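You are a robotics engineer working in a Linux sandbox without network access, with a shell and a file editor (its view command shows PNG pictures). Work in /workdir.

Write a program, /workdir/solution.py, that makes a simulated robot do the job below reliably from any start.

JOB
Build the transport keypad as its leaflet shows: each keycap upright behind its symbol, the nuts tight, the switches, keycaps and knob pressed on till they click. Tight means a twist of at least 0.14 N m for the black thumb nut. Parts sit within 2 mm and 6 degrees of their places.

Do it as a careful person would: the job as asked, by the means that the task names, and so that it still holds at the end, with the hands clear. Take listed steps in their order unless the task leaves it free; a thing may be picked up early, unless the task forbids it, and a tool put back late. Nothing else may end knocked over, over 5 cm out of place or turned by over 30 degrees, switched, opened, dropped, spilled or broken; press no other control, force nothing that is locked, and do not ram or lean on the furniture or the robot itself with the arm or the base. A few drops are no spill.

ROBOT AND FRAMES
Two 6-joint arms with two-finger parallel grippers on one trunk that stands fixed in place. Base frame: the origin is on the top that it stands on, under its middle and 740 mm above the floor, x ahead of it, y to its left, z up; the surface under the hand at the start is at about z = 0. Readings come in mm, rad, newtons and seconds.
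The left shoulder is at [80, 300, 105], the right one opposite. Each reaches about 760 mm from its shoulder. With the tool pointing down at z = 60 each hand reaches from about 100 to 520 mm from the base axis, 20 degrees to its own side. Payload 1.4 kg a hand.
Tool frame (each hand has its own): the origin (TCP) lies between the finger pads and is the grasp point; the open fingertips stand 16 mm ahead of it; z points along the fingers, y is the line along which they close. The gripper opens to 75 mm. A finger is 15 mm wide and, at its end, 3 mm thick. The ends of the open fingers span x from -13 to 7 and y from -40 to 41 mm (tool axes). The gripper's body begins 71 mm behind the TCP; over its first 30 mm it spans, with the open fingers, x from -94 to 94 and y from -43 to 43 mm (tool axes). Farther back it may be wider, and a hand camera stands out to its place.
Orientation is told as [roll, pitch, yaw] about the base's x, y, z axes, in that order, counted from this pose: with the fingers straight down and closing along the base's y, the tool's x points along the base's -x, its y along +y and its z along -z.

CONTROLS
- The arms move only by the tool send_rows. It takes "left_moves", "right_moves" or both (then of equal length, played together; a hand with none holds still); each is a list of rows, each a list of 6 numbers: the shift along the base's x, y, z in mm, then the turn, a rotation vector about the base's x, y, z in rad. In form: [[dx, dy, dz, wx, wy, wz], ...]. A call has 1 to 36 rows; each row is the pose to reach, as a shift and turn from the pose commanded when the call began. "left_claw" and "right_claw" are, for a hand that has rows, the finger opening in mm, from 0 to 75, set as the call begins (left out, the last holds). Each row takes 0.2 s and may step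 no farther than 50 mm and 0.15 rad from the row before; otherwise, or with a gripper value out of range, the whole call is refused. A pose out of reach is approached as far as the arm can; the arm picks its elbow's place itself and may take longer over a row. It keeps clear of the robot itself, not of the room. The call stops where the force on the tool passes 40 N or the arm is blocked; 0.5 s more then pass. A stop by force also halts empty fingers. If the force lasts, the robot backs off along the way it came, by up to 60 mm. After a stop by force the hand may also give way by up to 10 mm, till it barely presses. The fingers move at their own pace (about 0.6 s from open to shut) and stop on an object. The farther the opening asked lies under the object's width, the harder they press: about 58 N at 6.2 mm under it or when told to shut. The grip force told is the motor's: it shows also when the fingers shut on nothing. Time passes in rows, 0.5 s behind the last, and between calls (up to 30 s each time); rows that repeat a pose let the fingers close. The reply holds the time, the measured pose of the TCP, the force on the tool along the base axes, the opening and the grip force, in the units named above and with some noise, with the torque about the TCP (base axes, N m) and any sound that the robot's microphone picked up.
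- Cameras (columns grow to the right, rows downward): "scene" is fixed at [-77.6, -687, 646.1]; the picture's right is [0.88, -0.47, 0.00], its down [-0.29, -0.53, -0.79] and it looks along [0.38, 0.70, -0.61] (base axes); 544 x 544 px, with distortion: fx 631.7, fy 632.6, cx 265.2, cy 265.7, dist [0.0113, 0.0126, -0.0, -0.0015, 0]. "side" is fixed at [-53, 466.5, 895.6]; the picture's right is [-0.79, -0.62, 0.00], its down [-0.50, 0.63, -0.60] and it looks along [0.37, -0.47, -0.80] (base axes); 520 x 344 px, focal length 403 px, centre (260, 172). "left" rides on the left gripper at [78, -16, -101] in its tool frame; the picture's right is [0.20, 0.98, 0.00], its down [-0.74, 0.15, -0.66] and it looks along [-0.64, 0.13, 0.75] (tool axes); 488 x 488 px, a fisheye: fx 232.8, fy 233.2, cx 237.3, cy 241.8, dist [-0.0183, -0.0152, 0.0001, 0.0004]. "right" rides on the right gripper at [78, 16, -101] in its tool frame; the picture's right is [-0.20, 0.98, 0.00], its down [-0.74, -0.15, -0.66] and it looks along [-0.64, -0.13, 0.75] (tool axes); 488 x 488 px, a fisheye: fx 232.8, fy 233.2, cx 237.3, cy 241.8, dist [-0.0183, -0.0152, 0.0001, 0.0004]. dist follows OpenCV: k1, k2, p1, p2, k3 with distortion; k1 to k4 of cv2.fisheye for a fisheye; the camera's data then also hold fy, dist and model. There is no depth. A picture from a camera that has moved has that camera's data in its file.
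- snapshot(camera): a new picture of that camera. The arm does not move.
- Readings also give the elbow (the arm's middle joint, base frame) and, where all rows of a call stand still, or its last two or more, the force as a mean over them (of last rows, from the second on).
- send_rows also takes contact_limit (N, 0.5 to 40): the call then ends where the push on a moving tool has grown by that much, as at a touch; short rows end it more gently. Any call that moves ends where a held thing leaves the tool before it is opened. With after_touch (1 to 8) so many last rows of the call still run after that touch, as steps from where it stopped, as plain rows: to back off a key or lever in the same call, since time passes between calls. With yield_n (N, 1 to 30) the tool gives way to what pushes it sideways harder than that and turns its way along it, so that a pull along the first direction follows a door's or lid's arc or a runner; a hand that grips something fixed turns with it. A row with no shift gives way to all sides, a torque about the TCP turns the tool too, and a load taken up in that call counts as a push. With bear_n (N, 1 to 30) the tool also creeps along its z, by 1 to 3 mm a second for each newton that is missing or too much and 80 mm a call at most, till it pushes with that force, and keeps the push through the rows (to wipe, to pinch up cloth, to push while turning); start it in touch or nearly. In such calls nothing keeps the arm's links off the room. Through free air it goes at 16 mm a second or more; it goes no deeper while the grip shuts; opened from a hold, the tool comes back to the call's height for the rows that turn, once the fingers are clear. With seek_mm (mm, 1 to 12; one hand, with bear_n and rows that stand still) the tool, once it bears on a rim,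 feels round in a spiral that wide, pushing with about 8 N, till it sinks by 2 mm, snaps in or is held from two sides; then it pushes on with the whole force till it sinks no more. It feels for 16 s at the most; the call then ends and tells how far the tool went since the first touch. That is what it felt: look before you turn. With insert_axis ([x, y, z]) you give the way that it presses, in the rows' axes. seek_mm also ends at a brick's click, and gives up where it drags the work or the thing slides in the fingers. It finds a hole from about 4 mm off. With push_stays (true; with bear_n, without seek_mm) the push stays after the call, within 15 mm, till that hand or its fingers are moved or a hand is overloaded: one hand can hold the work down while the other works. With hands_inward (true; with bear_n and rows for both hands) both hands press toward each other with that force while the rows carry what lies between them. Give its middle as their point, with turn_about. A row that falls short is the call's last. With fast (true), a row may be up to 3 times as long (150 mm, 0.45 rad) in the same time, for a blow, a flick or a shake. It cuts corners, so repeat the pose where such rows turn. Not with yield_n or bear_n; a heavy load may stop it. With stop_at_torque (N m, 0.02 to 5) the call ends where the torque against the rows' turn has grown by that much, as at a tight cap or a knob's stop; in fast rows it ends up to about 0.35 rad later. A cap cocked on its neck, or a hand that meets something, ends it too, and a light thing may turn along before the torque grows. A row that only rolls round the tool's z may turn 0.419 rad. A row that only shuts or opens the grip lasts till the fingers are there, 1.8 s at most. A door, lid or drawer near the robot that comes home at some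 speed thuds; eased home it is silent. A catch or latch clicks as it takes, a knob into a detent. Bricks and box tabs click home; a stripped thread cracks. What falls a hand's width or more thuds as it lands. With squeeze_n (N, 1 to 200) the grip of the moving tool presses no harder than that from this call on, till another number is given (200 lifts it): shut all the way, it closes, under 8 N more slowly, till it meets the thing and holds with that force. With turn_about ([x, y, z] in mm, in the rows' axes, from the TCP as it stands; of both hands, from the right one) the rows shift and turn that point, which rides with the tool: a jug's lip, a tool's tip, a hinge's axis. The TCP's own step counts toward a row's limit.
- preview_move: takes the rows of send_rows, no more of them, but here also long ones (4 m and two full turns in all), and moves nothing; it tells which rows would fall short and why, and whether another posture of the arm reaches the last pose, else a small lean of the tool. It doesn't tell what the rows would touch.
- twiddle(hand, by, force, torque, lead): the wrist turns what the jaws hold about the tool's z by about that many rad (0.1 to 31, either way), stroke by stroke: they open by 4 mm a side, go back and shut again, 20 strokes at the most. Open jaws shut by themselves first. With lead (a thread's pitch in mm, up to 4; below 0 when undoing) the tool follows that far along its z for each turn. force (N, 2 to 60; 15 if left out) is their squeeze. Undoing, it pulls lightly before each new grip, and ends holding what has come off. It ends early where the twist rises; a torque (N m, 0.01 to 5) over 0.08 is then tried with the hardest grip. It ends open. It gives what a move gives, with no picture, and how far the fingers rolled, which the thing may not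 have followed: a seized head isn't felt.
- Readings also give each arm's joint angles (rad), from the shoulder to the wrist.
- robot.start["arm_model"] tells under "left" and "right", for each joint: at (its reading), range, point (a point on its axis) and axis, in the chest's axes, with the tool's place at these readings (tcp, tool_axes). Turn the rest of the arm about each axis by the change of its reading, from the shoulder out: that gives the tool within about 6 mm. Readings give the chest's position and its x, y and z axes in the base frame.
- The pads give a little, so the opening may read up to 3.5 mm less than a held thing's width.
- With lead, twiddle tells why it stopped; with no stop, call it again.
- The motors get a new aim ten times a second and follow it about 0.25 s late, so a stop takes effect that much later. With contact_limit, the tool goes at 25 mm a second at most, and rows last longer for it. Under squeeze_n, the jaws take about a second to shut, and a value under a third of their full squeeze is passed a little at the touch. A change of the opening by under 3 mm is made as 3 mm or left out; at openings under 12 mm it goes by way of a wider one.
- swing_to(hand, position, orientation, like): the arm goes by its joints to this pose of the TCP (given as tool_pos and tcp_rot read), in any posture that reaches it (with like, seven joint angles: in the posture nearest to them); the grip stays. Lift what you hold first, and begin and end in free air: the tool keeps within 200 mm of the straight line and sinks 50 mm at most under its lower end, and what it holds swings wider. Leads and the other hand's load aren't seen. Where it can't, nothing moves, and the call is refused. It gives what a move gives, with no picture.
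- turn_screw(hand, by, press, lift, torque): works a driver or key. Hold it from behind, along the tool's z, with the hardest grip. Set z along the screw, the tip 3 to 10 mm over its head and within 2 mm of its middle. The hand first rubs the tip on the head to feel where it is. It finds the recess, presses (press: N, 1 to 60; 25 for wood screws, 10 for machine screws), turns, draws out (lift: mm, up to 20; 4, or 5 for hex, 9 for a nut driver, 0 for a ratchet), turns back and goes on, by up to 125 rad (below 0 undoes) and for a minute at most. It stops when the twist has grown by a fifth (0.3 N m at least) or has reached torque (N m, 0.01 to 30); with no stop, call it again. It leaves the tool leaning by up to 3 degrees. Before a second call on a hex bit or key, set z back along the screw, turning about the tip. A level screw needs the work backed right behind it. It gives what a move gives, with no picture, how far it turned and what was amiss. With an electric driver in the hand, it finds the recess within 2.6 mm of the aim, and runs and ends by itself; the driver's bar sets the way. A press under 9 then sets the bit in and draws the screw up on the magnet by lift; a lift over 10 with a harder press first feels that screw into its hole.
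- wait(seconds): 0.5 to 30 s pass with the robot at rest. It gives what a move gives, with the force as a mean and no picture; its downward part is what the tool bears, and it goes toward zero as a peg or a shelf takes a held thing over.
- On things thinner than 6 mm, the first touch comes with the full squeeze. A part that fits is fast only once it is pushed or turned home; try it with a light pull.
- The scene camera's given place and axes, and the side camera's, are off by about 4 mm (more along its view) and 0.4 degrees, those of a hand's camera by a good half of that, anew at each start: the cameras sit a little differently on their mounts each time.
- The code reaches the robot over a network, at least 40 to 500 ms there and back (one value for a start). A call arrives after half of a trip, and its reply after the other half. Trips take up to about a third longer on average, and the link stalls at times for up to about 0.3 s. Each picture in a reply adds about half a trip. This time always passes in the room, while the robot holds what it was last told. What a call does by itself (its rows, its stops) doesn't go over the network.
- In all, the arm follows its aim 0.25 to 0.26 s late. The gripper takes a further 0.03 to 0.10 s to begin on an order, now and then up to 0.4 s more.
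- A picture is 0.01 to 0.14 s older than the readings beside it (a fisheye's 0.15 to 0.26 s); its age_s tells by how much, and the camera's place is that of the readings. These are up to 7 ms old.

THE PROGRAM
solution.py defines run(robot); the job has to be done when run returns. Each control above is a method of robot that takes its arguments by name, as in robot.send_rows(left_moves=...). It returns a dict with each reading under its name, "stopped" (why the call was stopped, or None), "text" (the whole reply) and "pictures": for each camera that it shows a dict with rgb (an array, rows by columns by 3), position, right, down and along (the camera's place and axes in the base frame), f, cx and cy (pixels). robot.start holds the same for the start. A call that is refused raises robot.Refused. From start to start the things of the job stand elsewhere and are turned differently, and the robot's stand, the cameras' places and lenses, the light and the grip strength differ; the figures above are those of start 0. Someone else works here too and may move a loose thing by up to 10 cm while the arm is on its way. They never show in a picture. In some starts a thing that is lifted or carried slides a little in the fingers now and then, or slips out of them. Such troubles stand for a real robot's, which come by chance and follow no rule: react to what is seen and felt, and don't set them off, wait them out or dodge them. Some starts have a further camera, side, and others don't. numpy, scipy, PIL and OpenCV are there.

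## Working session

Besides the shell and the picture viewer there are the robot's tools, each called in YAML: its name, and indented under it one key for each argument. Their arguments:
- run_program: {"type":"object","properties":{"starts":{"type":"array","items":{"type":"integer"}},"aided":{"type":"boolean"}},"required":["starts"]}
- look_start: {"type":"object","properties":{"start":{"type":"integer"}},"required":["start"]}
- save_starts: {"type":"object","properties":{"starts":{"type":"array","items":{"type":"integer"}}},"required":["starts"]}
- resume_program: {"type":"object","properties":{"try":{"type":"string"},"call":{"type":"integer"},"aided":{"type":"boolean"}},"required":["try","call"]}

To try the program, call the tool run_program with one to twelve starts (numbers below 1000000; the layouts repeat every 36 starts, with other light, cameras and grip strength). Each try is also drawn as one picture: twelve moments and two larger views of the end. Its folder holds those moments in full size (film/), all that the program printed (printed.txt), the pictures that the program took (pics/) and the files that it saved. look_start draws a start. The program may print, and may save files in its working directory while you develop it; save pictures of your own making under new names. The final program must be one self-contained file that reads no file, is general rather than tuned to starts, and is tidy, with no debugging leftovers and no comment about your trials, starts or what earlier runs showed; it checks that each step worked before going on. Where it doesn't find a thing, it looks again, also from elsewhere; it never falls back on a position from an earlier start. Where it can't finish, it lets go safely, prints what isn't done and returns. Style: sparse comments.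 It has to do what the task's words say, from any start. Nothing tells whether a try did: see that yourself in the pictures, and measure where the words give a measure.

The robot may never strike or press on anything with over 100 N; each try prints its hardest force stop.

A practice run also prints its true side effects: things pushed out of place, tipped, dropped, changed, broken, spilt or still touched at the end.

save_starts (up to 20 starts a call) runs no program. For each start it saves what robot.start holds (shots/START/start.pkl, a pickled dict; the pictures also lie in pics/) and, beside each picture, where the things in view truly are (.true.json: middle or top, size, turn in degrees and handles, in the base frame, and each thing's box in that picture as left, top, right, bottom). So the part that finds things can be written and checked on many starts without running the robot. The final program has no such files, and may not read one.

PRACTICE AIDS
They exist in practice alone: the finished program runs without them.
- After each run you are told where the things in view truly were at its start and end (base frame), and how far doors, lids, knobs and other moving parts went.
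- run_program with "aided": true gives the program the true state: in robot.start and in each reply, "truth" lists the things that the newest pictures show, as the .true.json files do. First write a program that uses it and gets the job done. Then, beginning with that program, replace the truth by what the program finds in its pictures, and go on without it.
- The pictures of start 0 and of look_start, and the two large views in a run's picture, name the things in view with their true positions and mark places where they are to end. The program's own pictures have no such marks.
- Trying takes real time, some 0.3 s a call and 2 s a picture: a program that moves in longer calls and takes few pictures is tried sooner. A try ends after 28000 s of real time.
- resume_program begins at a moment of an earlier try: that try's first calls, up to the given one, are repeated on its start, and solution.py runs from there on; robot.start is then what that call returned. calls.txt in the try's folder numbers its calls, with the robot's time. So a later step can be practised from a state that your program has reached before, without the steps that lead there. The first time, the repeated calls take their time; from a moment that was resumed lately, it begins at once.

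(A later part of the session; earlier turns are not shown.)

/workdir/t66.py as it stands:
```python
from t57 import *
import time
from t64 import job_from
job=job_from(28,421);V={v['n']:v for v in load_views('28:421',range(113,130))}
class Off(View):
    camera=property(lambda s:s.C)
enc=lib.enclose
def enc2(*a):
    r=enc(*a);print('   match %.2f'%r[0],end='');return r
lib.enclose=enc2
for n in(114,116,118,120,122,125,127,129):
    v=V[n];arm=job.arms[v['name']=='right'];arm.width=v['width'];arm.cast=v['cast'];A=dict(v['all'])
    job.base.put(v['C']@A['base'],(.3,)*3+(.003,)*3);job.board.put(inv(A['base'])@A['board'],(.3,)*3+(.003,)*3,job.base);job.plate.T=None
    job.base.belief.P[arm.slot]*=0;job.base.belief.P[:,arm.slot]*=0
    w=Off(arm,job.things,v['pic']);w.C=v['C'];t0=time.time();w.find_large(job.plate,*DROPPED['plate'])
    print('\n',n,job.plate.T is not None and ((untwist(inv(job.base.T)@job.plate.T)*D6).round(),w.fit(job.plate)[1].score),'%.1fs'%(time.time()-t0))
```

```bash
cd /workdir && python3 build.py && python3 final.py && wc keypad.py && grep -n "wrap" rig.py ev.py rp.py t66.py t64.py | head -20; cat rig.py
```

```text
1985 lines 95170 chars; longer than 120: 0 130: 0 max 120
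 1984 12248 95170 keypad.py
rig.py:47:        def wrap_(f,name=name):
rig.py:51:        setattr(Job,name,wrap_(getattr(Job,name)))
ev.py:13:        rows.append((kind,p-x['centre'][:2],wrap(yaw_of(P)-x['yaw']*DEG,2*np.pi/n)/DEG*(kind!='nut'),tilt_of(P)/DEG-x['tilt']))
# development harness: logging, overlays, checkpoints
import os
os.environ['OMP_NUM_THREADS']=os.environ['OPENBLAS_NUM_THREADS']='1'
import sys,pickle,time,traceback;sys.path.insert(0,'/workdir')
import lib
from lib import *
cv2.setNumThreads(1)
D6=np.array([1,1,1,1/DEG,1/DEG,1/DEG])
np.set_printoptions(precision=2,suppress=True,linewidth=220)
class Tap:
    limit=2700;over=False
    def __init__(s,robot): s.r=robot;s.start=robot.start;s.n=0;s.Refused=robot.Refused;s.log=[('start',{},robot.start)];s.f=open('out.txt','w');s.t=0
    def __getattr__(s,k):
        def call(**kw):
            if s.t>s.limit and not s.over: s.over=True;raise Stuck('dev time limit')
            r=getattr(s.r,k)(**kw);s.n+=1;s.log.append((k,kw,{a:b for a,b in r.items() if a!='pictures'}));s.t=r.get('time',s.t);return r
        return call
    def say(s,*a): print('[%d t%.0f]'%(s.n,s.t),*['%.2f'%x if isinstance(x,float) else x*D6 if isinstance(x,np.ndarray) and x.shape==(6,) else x for x in a],file=s.f,flush=True)
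TAP=None
def say(*a): TAP.say(*a)
def extra(r): return [l for l in r['text'].split('\n') if not l.startswith(('left_','right_','time','chest','right joints','left joints','stops so far','head pan'))]
def hook():
    fit=View.fit;init=View.__init__;see=View.see
    def init2(s,arm,things,pic=None):
        init(s,arm,things,pic);s.drawn=[];s.n=TAP.n
        s.rec=dict(n=s.n,q=arm.q.copy(),play=arm.play.copy(),width=arm.width,name=arm.name,read=arm.read,drawn=s.drawn,pic={k:v for k,v in s.pic.__dict__.items() if k not in('rgb','gradient','ids')},lens=arm.lens,C=s.camera,cast=arm.cast,all=[],held=arm.held and arm.held.kind)
        b=cv2.imencode('.png',s.pic.rgb.astype(np.uint8))[1].tobytes();f=open('pngs.bin','ab' if VIEWS else 'wb');s.rec['at']=(f.tell(),len(b));f.write(b);f.close();VIEWS.append(s.rec)
    def fit2(s,th,*a):
        t0=time.process_time();H,f=fit(s,th,*a);Z=inv(s.camera)@th.pose
        if sys._getframe(1).f_code.co_name=='trial': return H,f
        say('  fit',th.kind,'%.2f %d s%d'%(f.score,f.count,f.surprise),untwist(inv(Z)@f.T),'sd',np.sqrt(np.diag(H@s.arm.belief.P@H.T))[:3],'%.2fs'%(time.process_time()-t0))
        s.drawn.append((th.kind,f.T,f.score,f.count));s.rec.update(lens=s.arm.lens,C=s.camera,cast=s.arm.cast,all=[(t.kind,inv(s.camera)@t.pose) for t in s.things if t.known])
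        return H,f
    View.fit=fit2;View.__init__=init2
    lib.note=lambda *a:say('#',*a)
def tap(robot):
    global TAP
    TAP=Tap(robot)
    take=Arm.take
    def take2(s,r):
        take(s,r);P=s.pose;k,kw,_=TAP.log[-1]
        o={a.split('_')[-1]:round(b,1) for a,b in kw.items() if 'moves' not in a};n=len(kw.get(s.name+'_moves',[]))
        say(s.name[0],n,o or '',P[:3,3].round(1),'y%.1f t%.1f'%(yaw_of(P@se3(DOWN,(0,0,0)))/DEG,tilt_of(P)/DEG),'F',np.round(r.get(s.name+'_mean force',r[s.name+'_force']),1),'Tz',r[s.name+'_ft_torque'][2],'w',s.width,r[s.name+'_grip_force'],*extra(r));return r
    Arm.take=take2;hook()
    lib.print=lambda *a:say('!!',*a)
    for name in('pick','set_down','fit_on','find','screw','set_base','move_to','inspect','tip_over','salvage'):
        def wrap_(f,name=name):
            def g(s,*a,**k):
                say('==',name,*[getattr(x,'kind',getattr(x,'name',(untwist(x) if x.ndim>1 else x) if isinstance(x,np.ndarray) else str(x).replace('np.int64',''))) for x in a],'cpu%.0f'%time.process_time());return f(s,*a,**k)
            return g
        setattr(Job,name,wrap_(getattr(Job,name)))
    return TAP
VIEWS=[]
def finish(job=None):
    if job:
        for t in job.things: say('END',t.kind,untwist(t.pose) if t.known else None,getattr(t,'done',''))
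    say('cpu%.0f'%time.process_time())
    pickle.dump(VIEWS,open('views.pkl','wb'))
    pickle.dump(TAP.log,open('calls.pkl','wb'))
def save(name,job):
    for a in job.arms: a.robot=None
    pickle.dump(job,open(name+'.pkl','wb'));say('CHECKPOINT',name)
    for a in job.arms: a.robot=TAP
def load(path):
    job=pickle.load(open(path,'rb'))
    for a in job.arms: a.robot=TAP
    return job
def dev(robot,body):
    robot=tap(robot);job=None
    try: job=Job(robot);body(job)
    except Exception: say('CRASH',traceback.format_exc());print(traceback.format_exc()[-300:])
    finally: finish(job)
```

```bash
cd /workdir && sed -n 1,520p keypad.py
```

```text
"""Builds the transport keypad: circuit board, switch plate, nuts, switches, keycaps, knob."""
import contextlib
import copy
import itertools
from functools import cached_property

import cv2
import numpy as np
from numpy.linalg import inv
from scipy import ndimage
from scipy.spatial.transform import Rotation

# ---------------------------------------------------------------- geometry

DOWN = np.diag([-1., 1., -1.])
DEG = np.pi / 180


def rx(a):
    c, s = np.cos(a), np.sin(a)
    return np.array([[1, 0, 0], [0, c, -s], [0, s, c]])


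def ry(a):
    c, s = np.cos(a), np.sin(a)
    return np.array([[c, 0, s], [0, 1, 0], [-s, 0, c]])


def rz(a):
    c, s = np.cos(a), np.sin(a)
    return np.array([[c, -s, 0], [s, c, 0], [0, 0, 1]])


def se3(R, p):
    T = np.eye(4)
    T[:3, :3], T[:3, 3] = R, p
    return T


def at(x=0., y=0., z=0., yaw=0.):
    """An upright pose; arrays give a stack of them."""
    T = np.zeros(np.broadcast(x, y, z, yaw).shape + (4, 4)) + np.eye(4)
    T[..., 0, 0] = T[..., 1, 1] = np.cos(yaw)
    T[..., 0, 1], T[..., 1, 0] = -np.sin(yaw), np.sin(yaw)
    T[..., 0, 3], T[..., 1, 3], T[..., 2, 3] = x, y, z
    return T


def down(x=0., y=0., z=0., yaw=0.):
    return at(x, y, z, yaw) @ se3(DOWN, (0, 0, 0))


def up(T, height):
    return at(z=height) @ T


def apply(T, P):
    P = np.asarray(P, float)
    return P @ np.swapaxes(T[..., :3, :3], -1, -2) + (T[..., None, :3, 3] if P.ndim > 1 else T[..., :3, 3])


def turn(w):
    return Rotation.from_rotvec(np.array(w, float)).as_matrix()


def rotvec(R):
    return Rotation.from_matrix(R).as_rotvec()


def twist(v):
    return se3(turn(v[3:6]), v[:3])


def untwist(T):
    return np.r_[T[:3, 3], rotvec(T[:3, :3])]


def yaw_of(T):
    return np.arctan2(T[..., 1, 0], T[..., 0, 0])


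def tilt_of(T):
    return np.arccos(np.clip(abs(T[..., 2, 2]), 0, 1))


def grid(*axes):
    return [a.ravel() for a in np.meshgrid(*axes, indexing='ij')]


def norm(v):
    return np.linalg.norm(v, axis=-1)


def unit(v):
    return v / (norm(v)[..., None] + 1e-12)


def carry(T):
    """Takes a small motion given in the axes T is placed in to T's own axes."""
    R, A = T[:3, :3].T, np.zeros((6, 6))
    A[:3, :3] = A[3:, 3:] = R
    A[:3, 3:] = R @ np.cross(np.eye(3), T[:3, 3]).T
    return A


# ---------------------------------------------------------------- arm kinematics

FEET = {'left': np.array([60., 300., 105.]), 'right': np.array([60., -300., 105.])}
UPPER, FORE, CRANK = 264., np.hypot(245, 60), np.arctan2(60, 245)
WRIST = np.array([-44, 0, -166.25])
AXES = (2, 1, 1, 1, 0, 2)
LOW = np.array([-1.9, -1.45, 0.42, -1.48, -1.4, -1.98])
HIGH = np.array([1.9, 1.95, 3.0, 1.48, 1.4, 1.98])
STIFFNESS = np.array([80, 80, 80, 10, 10, 10]) * 1000.


def forward(foot, q):
    """The frames of the six joints and of the tool."""
    frames = [foot @ at(yaw=q[0])]
    for R, p in ((ry(q[1]), (20, 0, 0)), (ry(q[2] - np.pi / 2), (0, 0, UPPER)), (ry(q[3] - np.pi / 2), (245, 0, 60)),
                 (rx(q[4]), (0, 0, -74)), (rz(q[5]), (0, 0, 0)), (DOWN, WRIST)):
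        frames.append(frames[-1] @ se3(R, p))
    return frames


def inverse(hand, T):
    """Joint angles for tool poses; one out of reach gives angles beyond the limits."""
    x, y, z = np.moveaxis(apply(T, WRIST) - FEET[hand], -1, 0)
    swing = np.arctan2(y, x)
    M = at(yaw=-swing)[..., :3, :3] @ T[..., :3, :3] @ DOWN
    pitch, roll = np.arctan2(M[..., 0, 2], M[..., 2, 2]), np.arctan2(M[..., 1, 0], M[..., 1, 1])
    lean = np.arcsin(-M[..., 1, 2])
    out, high = np.hypot(x, y) + 74 * np.sin(pitch) - 20, z + 74 * np.cos(pitch)
    span = np.hypot(out, high)
    bend = np.arccos(np.clip((UPPER ** 2 + FORE ** 2 - span ** 2) / (2 * UPPER * FORE), -1, 1))
    lift = np.arctan2(out, high) - np.arccos(np.clip((UPPER ** 2 + span ** 2 - FORE ** 2) / (2 * UPPER * span), -1, 1))
    elbow = np.pi - bend + CRANK
    return np.stack([swing, lift, elbow, pitch + np.pi - lift - elbow, lean, roll], -1)


def loaded(hand, T, force):
    """The pose to aim at so that the soft joints push straight down with force at T."""
    foot, q = at(*FEET[hand]), inverse(hand, T)
    moments = [np.cross((T - F)[:3, 3], (0, 0, -force)) @ F[:3, a] for F, a in zip(forward(foot, q), AXES)]
    return forward(foot, q + moments / STIFFNESS)[-1]


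# ---------------------------------------------------------------- cameras and shapes

class Picture:
    def __init__(self, data):
        self.rgb = np.asarray(data['rgb'])[..., :3].astype(np.float32)
        self.f = np.array([data['f'], data.get('fy', data['f'])])
        self.c = np.array([data['cx'], data['cy']])
        self.model, self.k = data.get('model'), data.get('dist')
        u, _, vt = np.linalg.svd(np.array([data['right'], data['down'], data['along']]).T)
        self.T = se3(u @ vt, data['position'])

    def pixel(self, P):
        P = np.asarray(P, float)
        if self.model == 'fisheye':
            r = np.hypot(P[..., 0], P[..., 1]) + 1e-9
            t = np.arctan2(r, P[..., 2])
            return P[..., :2] * (t * self.bulge(t) / r)[..., None] * self.f + self.c
        m = P[..., :2] / np.maximum(P[..., 2:], 1e-3)
        if self.model:
            k1, k2, p1, p2, k3 = self.k
            x, y = m[..., 0], m[..., 1]
            s = np.minimum(x * x + y * y, 2)
            g = 1 + s * (k1 + s * (k2 + s * k3))
            m = np.stack([x * g + 2 * p1 * x * y + p2 * (s + 2 * x * x),
                          y * g + p1 * (s + 2 * y * y) + 2 * p2 * x * y], -1)
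        return m * self.f + self.c

    def bulge(self, t):
        s, k = np.minimum(t * t, 2.5), self.k
        return 1 + s * (k[0] + s * (k[1] + s * (k[2] + s * k[3])))

    def ray(self, uv):
        m = (np.asarray(uv, float) - self.c) / self.f
        if self.model != 'fisheye':
            v = np.concatenate([m, np.ones_like(m[..., :1])], -1)
            for _ in range(3):
                v[..., :2] += (uv - self.pixel(v)) / self.f
            return unit(v)
        t = d = norm(m) + 1e-9
        for _ in range(6):
            t = d / self.bulge(t)
        return np.concatenate([m * (np.sin(t) / d)[..., None], np.cos(t)[..., None]], -1)

    def inside(self, uv, margin=3):
        h, w = self.rgb.shape[:2]
        ok = (uv > margin).all(-1) & (uv < np.array([w, h]) - 1 - margin).all(-1)
        if self.model == 'fisheye':
            ok &= norm(uv - self.c) < RIM - margin
        return ok

    @cached_property
    def gradient(self):
        soft = cv2.GaussianBlur(self.rgb, (0, 0), 0.7)
        level = cv2.GaussianBlur(self.rgb, (0, 0), 4) + 30
        return [cv2.Sobel(soft, -1, 1 - a, a, scale=1 / 8) / level for a in (0, 1)]

    def sample(self, uv, image=None):
        uv = np.ascontiguousarray(uv, np.float32)
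        return cv2.remap(self.rgb if image is None else image, uv[..., 0], uv[..., 1], cv2.INTER_LINEAR)


RIM = 244
ANY = (np.nan,) * 3
HIDDEN = (-1., -1., -1.)


def rect(w, d, x=0., y=0., cut=0.):
    a, b = w / 2, d / 2
    if not cut:
        return np.array([(a, -b), (a, b), (-a, b), (-a, -b)]) + (x, y)
    return np.array([(a - cut, -b), (a, cut - b), (a, b - cut), (a - cut, b),
                     (cut - a, b), (-a, b - cut), (-a, cut - b), (cut - a, -b)]) + (x, y)


def disc(d, x=0., y=0., n=16):
    a = np.arange(n) * 2 * np.pi / n
    return np.stack([np.cos(a), np.sin(a)], 1) * d / (1 + np.cos(np.pi / n)) + (x, y)


class Solid:
    """A convex body through stacked outlines [(outline, z), ...]."""

    def __init__(self, colour, *rings, side=None, crease=False, weight=1.):
        V = np.array([np.c_[o, np.broadcast_to(z, len(o))] for o, z in rings], float)
        m, n = V.shape[:2]
        nxt, i = np.roll(V, -1, 1), np.arange(n)
        N = unit(np.cross(nxt[:-1] + nxt[1:] - V[:-1] - V[1:], V[1:] + nxt[1:] - V[:-1] - nxt[:-1])).reshape(-1, 3)
        self.N = np.vstack([N, (0, 0, -1), (0, 0, 1)])
        self.d = (self.N @ V.reshape(-1, 3).T).max(1)
        band = [np.full(n, len(N))] + [k * n + i for k in range(m - 1)] + [np.full(n, len(N) + 1)]
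        self.A = np.vstack([V.reshape(-1, 3), V[:-1].reshape(-1, 3)])
        self.B = np.vstack([nxt.reshape(-1, 3), V[1:].reshape(-1, 3)])
        self.F = np.vstack([np.c_[band[k], band[k + 1]] for k in range(m)]
                           + [np.c_[np.roll(b, 1), b] for b in band[1:-1]])
        self.crease = crease & (self.F[:, 1] == len(N) + 1)
        self.colour, self.weight = np.array(colour), weight
        self.colours = self.lit()
        if side is not None:
            self.colours[:-1] = side
        self.centre = V.reshape(-1, 3).mean(0)
        self.radius = norm(V - self.centre).max() + 1e-3

    def lit(self):
        return self.colour * (0.5 + 0.5 * np.clip(self.N[:, 2:], 0, 1))

    def moved(self, T):
        s = copy.copy(self)
        s.A, s.B, s.centre, s.N = apply(T, s.A), apply(T, s.B), apply(T, s.centre), s.N @ T[:3, :3].T
        s.d, s.colours = s.d + s.N @ T[:3, 3], s.lit()
        return s


def prism(colour, outline, z0, z1, **kw):
    return Solid(colour, (outline, z0), (outline, z1), **kw)


def decal(colour, outline, z, **kw):
    return prism(colour, outline, z, z + 0.03, side=colour, **kw)


def cast(scene, rays, ground=ANY):
    """Distance, colour and scene index of what each camera ray meets first."""
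    far = np.full(len(rays), np.inf)
    colour = np.tile(np.array(ground, float), (len(rays), 1))
    owner = np.full(len(rays), -1)
    for index, (shape, T) in enumerate(scene):
        eye, D = inv(T)[:3, 3], rays @ T[:3, :3]
        for s in shape:
            c = s.centre - eye
            k = np.nonzero(c @ c - np.maximum(D @ c, 0) ** 2 < s.radius ** 2)[0]
            if not len(k):
                continue
            slope = D[k] @ s.N.T
            t = (s.d - s.N @ eye) / np.where(abs(slope) < 1e-9, 1e-9, slope)
            enter = np.where(slope <= -1e-9, t, -np.inf)
            face, t0 = enter.argmax(1), enter.max(1)
            hit = (t0 <= np.where(slope > -1e-9, t, np.inf).min(1)) & (t0 > 0) & (t0 < far[k])
            k = k[hit]
            far[k], colour[k], owner[k] = t0[hit], s.colours[face[hit]], index
    return far, colour, owner


def contour(pic, shape, T, others=(), ground=ANY, step=2.5):
    """Visible edge points of a shape: place, picture normal, expected colour step, weight."""
    eye = inv(T)[:3, 3]
    edges = []
    for s in shape:
        front = (s.N @ eye > s.d)[s.F]
        k = np.nonzero((front[:, 0] != front[:, 1]) | (s.crease & front[:, 1]))[0] if s.weight else []
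        edges.append((s.A[k], s.B[k], np.full(len(k), s.weight)))
    A, B, W = map(np.concatenate, zip(*edges))
    length = np.minimum(norm(pic.pixel(apply(T, A)) - pic.pixel(apply(T, B))), 500)
    count = np.where(length > 0.7, np.maximum(np.round(length / step), 1), 0).astype(int)
    e = np.repeat(np.arange(len(A)), count)
    t = (np.arange(len(e)) - np.repeat(np.cumsum(count) - count, count) + 0.5) / count[e]
    P = A[e] + (B - A)[e] * t[:, None]
    Pc = apply(T, P)
    uv = pic.pixel(Pc)
    along = unit(pic.pixel(apply(T, P + 0.1 * unit(B - A)[e])) - uv)
    normal = along[:, ::-1] * (1, -1)
    k = np.nonzero(pic.inside(uv) & (Pc[:, 2] > 0))[0]
    rays = np.vstack([unit(Pc[k]), pic.ray(uv[k] + 0.8 * normal[k]), pic.ray(uv[k] - 0.8 * normal[k])])
    far, colour, _ = cast([(shape, T), *others], rays, ground)
    colour = colour.reshape(3, -1, 3)
    jump = np.log((colour[1] + 20) / (colour[2] + 20))
    seen = (far[:len(k)] > norm(Pc[k]) - 0.5) & ~(colour[1:, :, 0] < 0).any(0) & ~(norm(jump) < 0.15)
    jump = unit(jump - 0.5 * jump.mean(1, keepdims=True))
    k = k[seen]
    weight = (W * np.minimum(length / np.maximum(count, 1) / step, 1))[e]
    return P[k], normal[k], jump[seen], weight[k]


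def find_edges(pic, uv, normal, jump, reach):
    """Offset along each normal to the best matching edge, and that edge's strength."""
    s = np.arange(-reach - 1.5, reach + 1.51, 0.5)
    line = uv[:, None] + normal[:, None] * s[:, None]
    along = (normal[:, ::-1] * (1, -1))[:, None]
    profile = (pic.sample(line) + pic.sample(line + 0.8 * along) + pic.sample(line - 0.8 * along)) / 3
    profile /= profile.mean(1, keepdims=True) + 30
    g = profile[:, 4:] - profile[:, :-4] + 0.6 * (profile[:, 3:-1] - profile[:, 1:-3])
    s = s[2:-2]
    g = np.where(np.isnan(jump[:, :1]), norm(g), np.einsum('nsc,nc->ns', g, jump))
    peak = (g[:, 1:-1] >= g[:, :-2]) & (g[:, 1:-1] > g[:, 2:]) & pic.inside(line[:, 3:-3], 2)
    merit = np.where(peak, np.sqrt(np.clip(g[:, 1:-1], 0, 1)) * np.exp(-0.7 * (s[1:-1] / reach) ** 2), 0)
    j, i = merit.argmax(1) + 1, np.arange(len(uv))
    a, b, c = g[i, j - 1], g[i, j], g[i, j + 1]
    offset = s[j] + 0.25 * np.clip((a - c) / np.minimum(a - 2 * b + c, -1e-6), -1, 1)
    return offset, np.where(merit.max(1) > 0, b, 0)


def search(pic, shape, T, span, others=(), ground=ANY, grain=1.3):
    """Slides a shape by up to span in its own plane; gives the best match of its edges and the pose there."""
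    P, normal, jump, w = contour(pic, shape, T, others, ground)
    if len(P) < 10:
        return 0., T
    k = slice(None, None, len(P) // 120 + 1)
    P, normal, jump, w = P[k], normal[k], jump[k], w[k]
    uv = pic.pixel(apply(T, P))
    slope = np.stack([pic.pixel(apply(T, P + a)) - uv for a in np.eye(3)[:2]])
    steps = np.minimum(np.ceil(span * np.median(norm(slope), 1) / grain), 25).astype(int)
    grid = np.stack(np.meshgrid(*[np.linspace(-span, span, 2 * n + 1) for n in steps]), -1).reshape(-1, 2)
    U = uv + np.tensordot(grid, slope, 1)
    g = sum(pic.sample(U, pic.gradient[a]) * normal[:, a, None].astype(np.float32) for a in (0, 1))
    match, unknown = np.einsum('mnc,nc->mn', g, jump.astype(np.float32)), np.isnan(jump[:, 0])
    match[:, unknown] = 0.7 * norm(g[:, unknown])
    score = np.tanh(match / 0.05) @ w / w.sum() * (1 - 0.08 * (norm(grid) / span) ** 2)
    return score.max(), T @ at(*grid[score.argmax()])


class Fit:
    """Pose T of a shape in a camera's frame, pulled onto the picture's edges.

    slack is the prior spread of the pose about its first guess, in the shape's axes, as six sigmas or a covariance."""

    def __init__(self, pic, shape, T, slack, others=(), ground=ANY, reach=(6, 3, 2), start=None):
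        prior = np.linalg.inv(covariance(slack))
        self.T, self.score, self.count = T if start is None else start, 0., 0.
        for r in reach:
            P, normal, jump, w = contour(pic, shape, self.T, others, ground)
            if len(P) < 6:
                self.score = self.count = 0.
                return
            uv = pic.pixel(apply(self.T, P))
            offset, strength = find_edges(pic, uv, normal, jump, r)
            goal = (uv * normal).sum(1) + offset
            trust = w * np.clip((strength - 0.06) / 0.25, 0, 1)
            for scale in np.geomspace(r, max(r / 4, 0.5), 4):
                Pc = apply(self.T, P)
                uv = pic.pixel(Pc)
                miss = goal - (uv * normal).sum(1)
                G = np.stack([((pic.pixel(Pc + 0.01 * a) - uv) * normal).sum(1) / 0.01 for a in self.T[:3, :3].T], 1)
                J = np.c_[G, np.cross(P, G)]
                k = trust / (1 + (miss / scale) ** 2) ** 2 / 0.6 ** 2
                self.info = J.T @ (J * k[:, None])
                move = np.linalg.solve(self.info + prior, J.T @ (k * miss) - prior @ untwist(inv(T) @ self.T))
                self.T = self.T @ twist(move)
        self.pull = (self.info + prior) @ untwist(inv(T) @ self.T)
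        self.count = (trust * np.exp(-0.5 * (miss / 0.8) ** 2)).sum()
        self.score = self.count / w.sum()


# ---------------------------------------------------------------- the parts

TABLE, WOOD, NAVY, GREEN = (130, 122, 115), (185, 142, 88), (40, 62, 95), (48, 78, 50)
BLACK, METAL = (32, 30, 28), (150, 147, 145)
BRASS, INK, CHALK, RED = (140, 95, 25), (55, 50, 42), (235, 218, 203), (180, 48, 40)
TIP = 16.
PITCH = 23
KEYS = [-87 + PITCH * i for i in range(7)]
STUDS, ENCODER = (-115, 115), 83
BASE_TOP, BOSS_TOP, BOARD_TOP, PLATE_TOP, STUD_TOP = 13, 20.6, 22.3, 27.6, 40
BOARD, SPACER, PLATE, FLANGE, TRAY_TOP, RAIL_TOP = 1.6, 3.7, 1.6, 4.45, 8, 18


def arrow(back, tip, half=4.65):
    return np.array([(back, half), (back, -half), (tip, 0)])[::1 if tip > back else -1]


CAPS = {'grey': ((130, 124, 122), INK, [rect(1.8, 8.1, -3.55), arrow(4.35, -2.2, 4.1)]),
        'blue': ((64, 92, 146), CHALK, [arrow(5.4, 0.3), arrow(0.15, -5.2)]),
        'green': ((74, 136, 74), CHALK, [arrow(-3.8, 5.3, 4.4)]),
        'white': ((219, 204, 188), INK, [rect(7.85, 7.85)]),
        'red': ((173, 56, 47), CHALK, [disc(9.15)]),
        'yellow': ((212, 164, 55), INK, [arrow(-5.4, -0.3), arrow(-0.15, 5.2)]),
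        'purple': ((116, 66, 128), CHALK, [rect(3, 8.6, -2.45), rect(3, 8.6, 2.45)])}


def fingers(width, grow=0.):
    """The gripper in tool axes; grown, it only hides what lies behind it."""
    colour = HIDDEN if grow else (45, 40, 36)
    shape = [prism(HIDDEN, rect(110, 200, -41), -120, -66, weight=0)]
    sections = (-5.3, 6.6, -0.35, 2.35, 14.1), (-28.3, 6.7, 0.3, 6.9, -12.4), (-62, 7.2, 3, 24.6, -56.4)
    for side in (1, -1):
        rings = []
        for x0, x1, y0, y1, z in sections:
            o = rect(x1 - x0 + 2 * grow, y1 - y0 + 2 * grow, (x0 + x1) / 2, (y0 + y1 + width) / 2)
            rings.append((o if side > 0 else (o * (1, -1))[::-1], z + grow))
        shape += [Solid(colour, rings[1], rings[0]), Solid(colour, rings[2], rings[1])]
    return shape


def base_shape():
    wide, narrow = rect(260.5, 74, cut=1.6), rect(257.3, 70.8, cut=1.6)
    shape = [Solid(NAVY, (narrow, 3), (wide, 4.6), (wide, 11.4), (narrow, BASE_TOP))]
    shape += [prism(BLACK, rect(8, 36, x), BASE_TOP, 20) for x in (-60, 0, 60)]
    for x in STUDS:
        shape += [prism(BRASS, disc(18, x), BASE_TOP, BOSS_TOP, side=(25, 22, 12), crease=True),
                  Solid(ANY, *[(disc(d, x, n=8), z) for d, z in ((4.4, BOSS_TOP), (4.4, 39), (2.8, STUD_TOP))],
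                        weight=0.3)]
    return shape + [decal(cap[0], rect(16, 8.6, x, -30.2), BASE_TOP) for x, cap in zip(KEYS, CAPS.values())]


def board_shape():
    shape = [prism(GREEN, rect(256, 50), -BOARD, 0)]
    shape += [prism(BRASS, disc(6.5, x, y, 8), 0, SPACER, side=(22, 24, 10), crease=True)
              for x in (-115, -52.5, 16.5, 115) for y in (-14, 14)]
    shape += [decal(ANY, disc(6, x, n=12), 0) for x in STUDS]
    shape += [decal((25, 35, 28), disc(3.2, x, n=8), 0) for x in KEYS]
    return shape + [prism((120, 115, 110), rect(12, 12, ENCODER), 0, 2.8, side=(20, 30, 20), crease=True),
                    prism(ANY, disc(6, ENCODER, n=8), 2.8, 17, weight=0.3)]


def plate_shape(below=(105, 80, 50)):
    holes = [rect(14, 14, x) for x in KEYS] + [disc(5.5, x, n=12) for x in STUDS] + [disc(8, ENCODER, n=12)]
    return [prism(METAL, rect(256, 50), -PLATE, 0)] + [decal(below, hole, 0) for hole in holes]


def tray_shape(rails):
    shape = [prism(WOOD, rect(308, 268), 0, TRAY_TOP, side=(135, 102, 62))]
    return shape + [prism(WOOD, rect(146, 8, 74, y), TRAY_TOP, RAIL_TOP, crease=True, weight=0.3) for y in rails]


def nut_shape():
    bore = [decal((8, 8, 8), disc(5.2, n=8), z) for z in (-0.03, 12.1)]
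    return [prism(BLACK, disc(14.2), 0, 4.5), prism(BLACK, disc(20.6), 4.5, 12.1), *bore]


def switch_shape():
    housing, light = rect(13.8, 13.8), (205, 200, 188)
    return [Solid(BLACK, (rect(8.5, 8.5), 0), (housing, 5), weight=0),
            prism((60, 52, 42), rect(15.7, 15.7), 5, 6.15, weight=0.5),
            prism(light, housing, 6.15, 10.6, side=(160, 152, 140), crease=True),
            Solid(light, (housing, 10.6), (rect(11.6, 11.6), 11.7), side=light, crease=True),
            prism(RED, rect(6, 6), 11.7, 12.5), prism(RED, rect(3, 3), 12.5, 15.15, weight=0.3)]


def cap_shape(colour, ink, symbol):
    return [Solid(colour, (rect(17.6, 17.6, cut=0.5), 0), (rect(14.75, 14.75, cut=0.5), 10), crease=True),
            decal(0.6 * np.array(colour), rect(4.2, 4.2), -0.03, weight=0.5)] + [decal(ink, o, 10.4) for o in symbol]


def knob_shape():
    return [prism(ANY, disc(30, n=24), 0, 15.7, weight=0.3), decal(ANY, disc(30.8, n=24), 15.8)]


def shaded(shape):
    """A shape as it looks between the fingers, where its top is the darkest face."""
    shape = [copy.copy(s) for s in shape]
    for s in shape:
        s.colours = s.colour * np.where(s.N[:, 2:] > 0.9, 0.6, 1)
    return shape


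# ---------------------------------------------------------------- what is known

FLOOR = (.12, .12, .12, .002, .002, .002)
LYING = (10, 10, .1, .001, .001, .15)
NUDGED, SHOVED = (2, 2, 0, 0, 0, .05), (.4, .4, 0, 0, 0, .004)


class Belief:
    """One Kalman filter over the arms' errors and the poses of all things."""

    def __init__(self):
        self.P, self.members = np.zeros((0, 0)), []

    def join(self, member, size):
        n = len(self.P)
        self.P = np.pad(self.P, (0, size))
        self.members.append(member)
        return slice(n, n + size)

    def reset(self, slot, spread):
        self.P[slot], self.P[:, slot] = 0, 0
        self.loosen(slot, spread)

    def loosen(self, slot, spread):
        self.P[slot, slot] += covariance(spread)

    def update(self, H, info, pull):
        PH = self.P @ H.T
        K = PH @ np.linalg.inv(np.eye(len(H)) + info @ H @ PH)
        self.P -= K @ info @ PH.T
```

```bash
cd /workdir && cat >> rig.py <<'E'
def wrap(a,p=2*np.pi): return (a+p/2)%p-p/2
E
cat t66.py; cat t64.py; cat rp.py | head -40; python3 -m pyflakes keypad.py 2>&1 | head
```

```text
from t57 import *
import time
from t64 import job_from
job=job_from(28,421);V={v['n']:v for v in load_views('28:421',range(113,130))}
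class Off(View):
    camera=property(lambda s:s.C)
enc=lib.enclose
def enc2(*a):
    r=enc(*a);print('   match %.2f'%r[0],end='');return r
lib.enclose=enc2
for n in(114,116,118,120,122,125,127,129):
    v=V[n];arm=job.arms[v['name']=='right'];arm.width=v['width'];arm.cast=v['cast'];A=dict(v['all'])
    job.base.put(v['C']@A['base'],(.3,)*3+(.003,)*3);job.board.put(inv(A['base'])@A['board'],(.3,)*3+(.003,)*3,job.base);job.plate.T=None
    job.base.belief.P[arm.slot]*=0;job.base.belief.P[:,arm.slot]*=0
    w=Off(arm,job.things,v['pic']);w.C=v['C'];t0=time.time();w.find_large(job.plate,*DROPPED['plate'])
    print('\n',n,job.plate.T is not None and ((untwist(inv(job.base.T)@job.plate.T)*D6).round(),w.fit(job.plate)[1].score),'%.1fs'%(time.time()-t0))
from rig import *
from scipy.optimize import linprog
from show import run_dir
class FR: Refused=Exception
def job_from(run,st):
    r=FR();r.start=pickle.load(open(run_dir(f'{run}:{st}')+'/calls.pkl','rb'))[0][2];job=Job(r)
    tr=json.load(open(glob.glob(run_dir(f'{run}:{st}')+'/*.json')[0])) if 0 else None
    from show import load_views
    V=load_views(f'{run}:{st}',[]);v=[v for v in V if v['n']<=39][-1];pool=list(v['all'])
    for t in job.things:
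        k=[i for i,(kind,_) in enumerate(pool) if kind==t.kind]
        if k: t.put(v['C']@pool.pop(k[0])[1],LYING)
    return job
def rest(job,part,x,y,yaw):
    P=footprint(part,-.2,3);W=apply(at(x,y,0,yaw),P)*(1,1,0);eye=np.array([x,y,1e5]);C=se3(np.eye(3),eye)
    far=cast([(t.shape,inv(C)@t.pose) for t in job.things if t.known and t is not part],unit(W-eye))[0];h=np.maximum(np.nan_to_num(1e5-far*-unit(W-eye)[:,2],neginf=0),0)
    z,a,b=linprog([1,0,0],A_ub=-np.c_[np.ones(len(P)),P[:,:2]],b_ub=-h,bounds=[(None,None)]*3).x
    return at(x,y,z,yaw)@se3(turn((np.arctan(b),-np.arctan(a),0)),(0,0,0))@at(z=1.6)
if __name__=='__main__':
  rng=np.random.default_rng(0);tot={}
  for st in sys.argv[1:]:
    job=job_from(28,st);t0=time.time();B=job.base_place();print(st,untwist(B)*D6,'%.1fs'%(time.time()-t0));job.base.T=B
    for part in (job.board,job.plate):
        c,arm,grip,spin=job.best_grip(part,job.seating,B);T0=part.T
        arm.follow(up(T0@part.grips[grip],22));arm.aim=arm.read;arm.width=49.5;arm.hold(part,inv(part.grips[grip]));ps=[]
        for aside in(32,0):
            goal=B@at(0,aside,part.hover)@part.seat@inv(part.T);path=job.route(arm,goal);ps+=[T@part.T for T in path];arm.follow(goal);arm.aim=goal
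        arm.held=None
        for T in ps[::2]+[ps[-3],ps[-5]]:
            R=rest(job,part,*T[:2,3]+rng.normal(size=2)*6,yaw_of(T)+rng.normal()*.05);part.put(R,LYING)
            c,a,g,_=job.best_grip(part,job.seating,B);any_=min(job.picking(a,part).min() for a in job.arms);w=part.widths[g[1]] if np.isfinite(c) else 'pick' if np.isfinite(any_) else 'none'
            tot[part.kind,w]=tot.get((part.kind,w),0)+1
            if np.isinf(c): print(' ',part.kind,w,(untwist(inv(B)@R)*D6).round(),R[:3,3].round(),'tilt%.0f'%(tilt_of(R)/DEG))
        part.put(part.seat,LYING,job.base);part.done=True
  print(tot)
# rp.py RUN START... : replay the survey's pictures through the present code; logs in /tmp/rp/START/out.txt
import rig
from rig import *
from show import load_views,run_dir
from ev import compare
class FR: Refused=Exception
first=True
def replay(run,st):
    global first
    V=[v for v in load_views(f'{run}:{st}')];r=FR();r.start=pickle.load(open(run_dir(f'{run}:{st}')+'/calls.pkl','rb'))[0][2]
    os.makedirs(f'/tmp/rp/{st}',exist_ok=True);os.chdir(f'/tmp/rp/{st}');rig.VIEWS.clear()
    if first: tap(r);first=False
    else: rig.TAP=Tap(r)
    job=Job(r);V=[v for k,v in enumerate(V) if k not in(0,4)][:18];t0=time.process_time()
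    def picture(arm):
        v=V.pop(0);assert v['name']==arm.name;arm.follow(v['read']);arm.play=v['play'];arm.width=v['width'];rig.TAP.n=v['n'];return v['pic']
    def visit(point,roll=0,arms=None):
        if not V: raise StopIteration
        return View(job.arms[V[0]['name']=='right'],job.things)
    Arm.picture=picture;Arm.move=lambda *a,**k:None;job.visit=visit
    try: job.survey()
    except StopIteration: pass
    print(st,st%36,compare(st,[(t.kind,t.T) for t in job.things[2:]]),'%.0fs'%(time.process_time()-t0),flush=True)
    del job.visit;save('job',job);finish(job);return job
if __name__=='__main__':
    for st in sys.argv[2:]: replay(int(sys.argv[1]),int(st))
python3.13: No module named pyflakes
```

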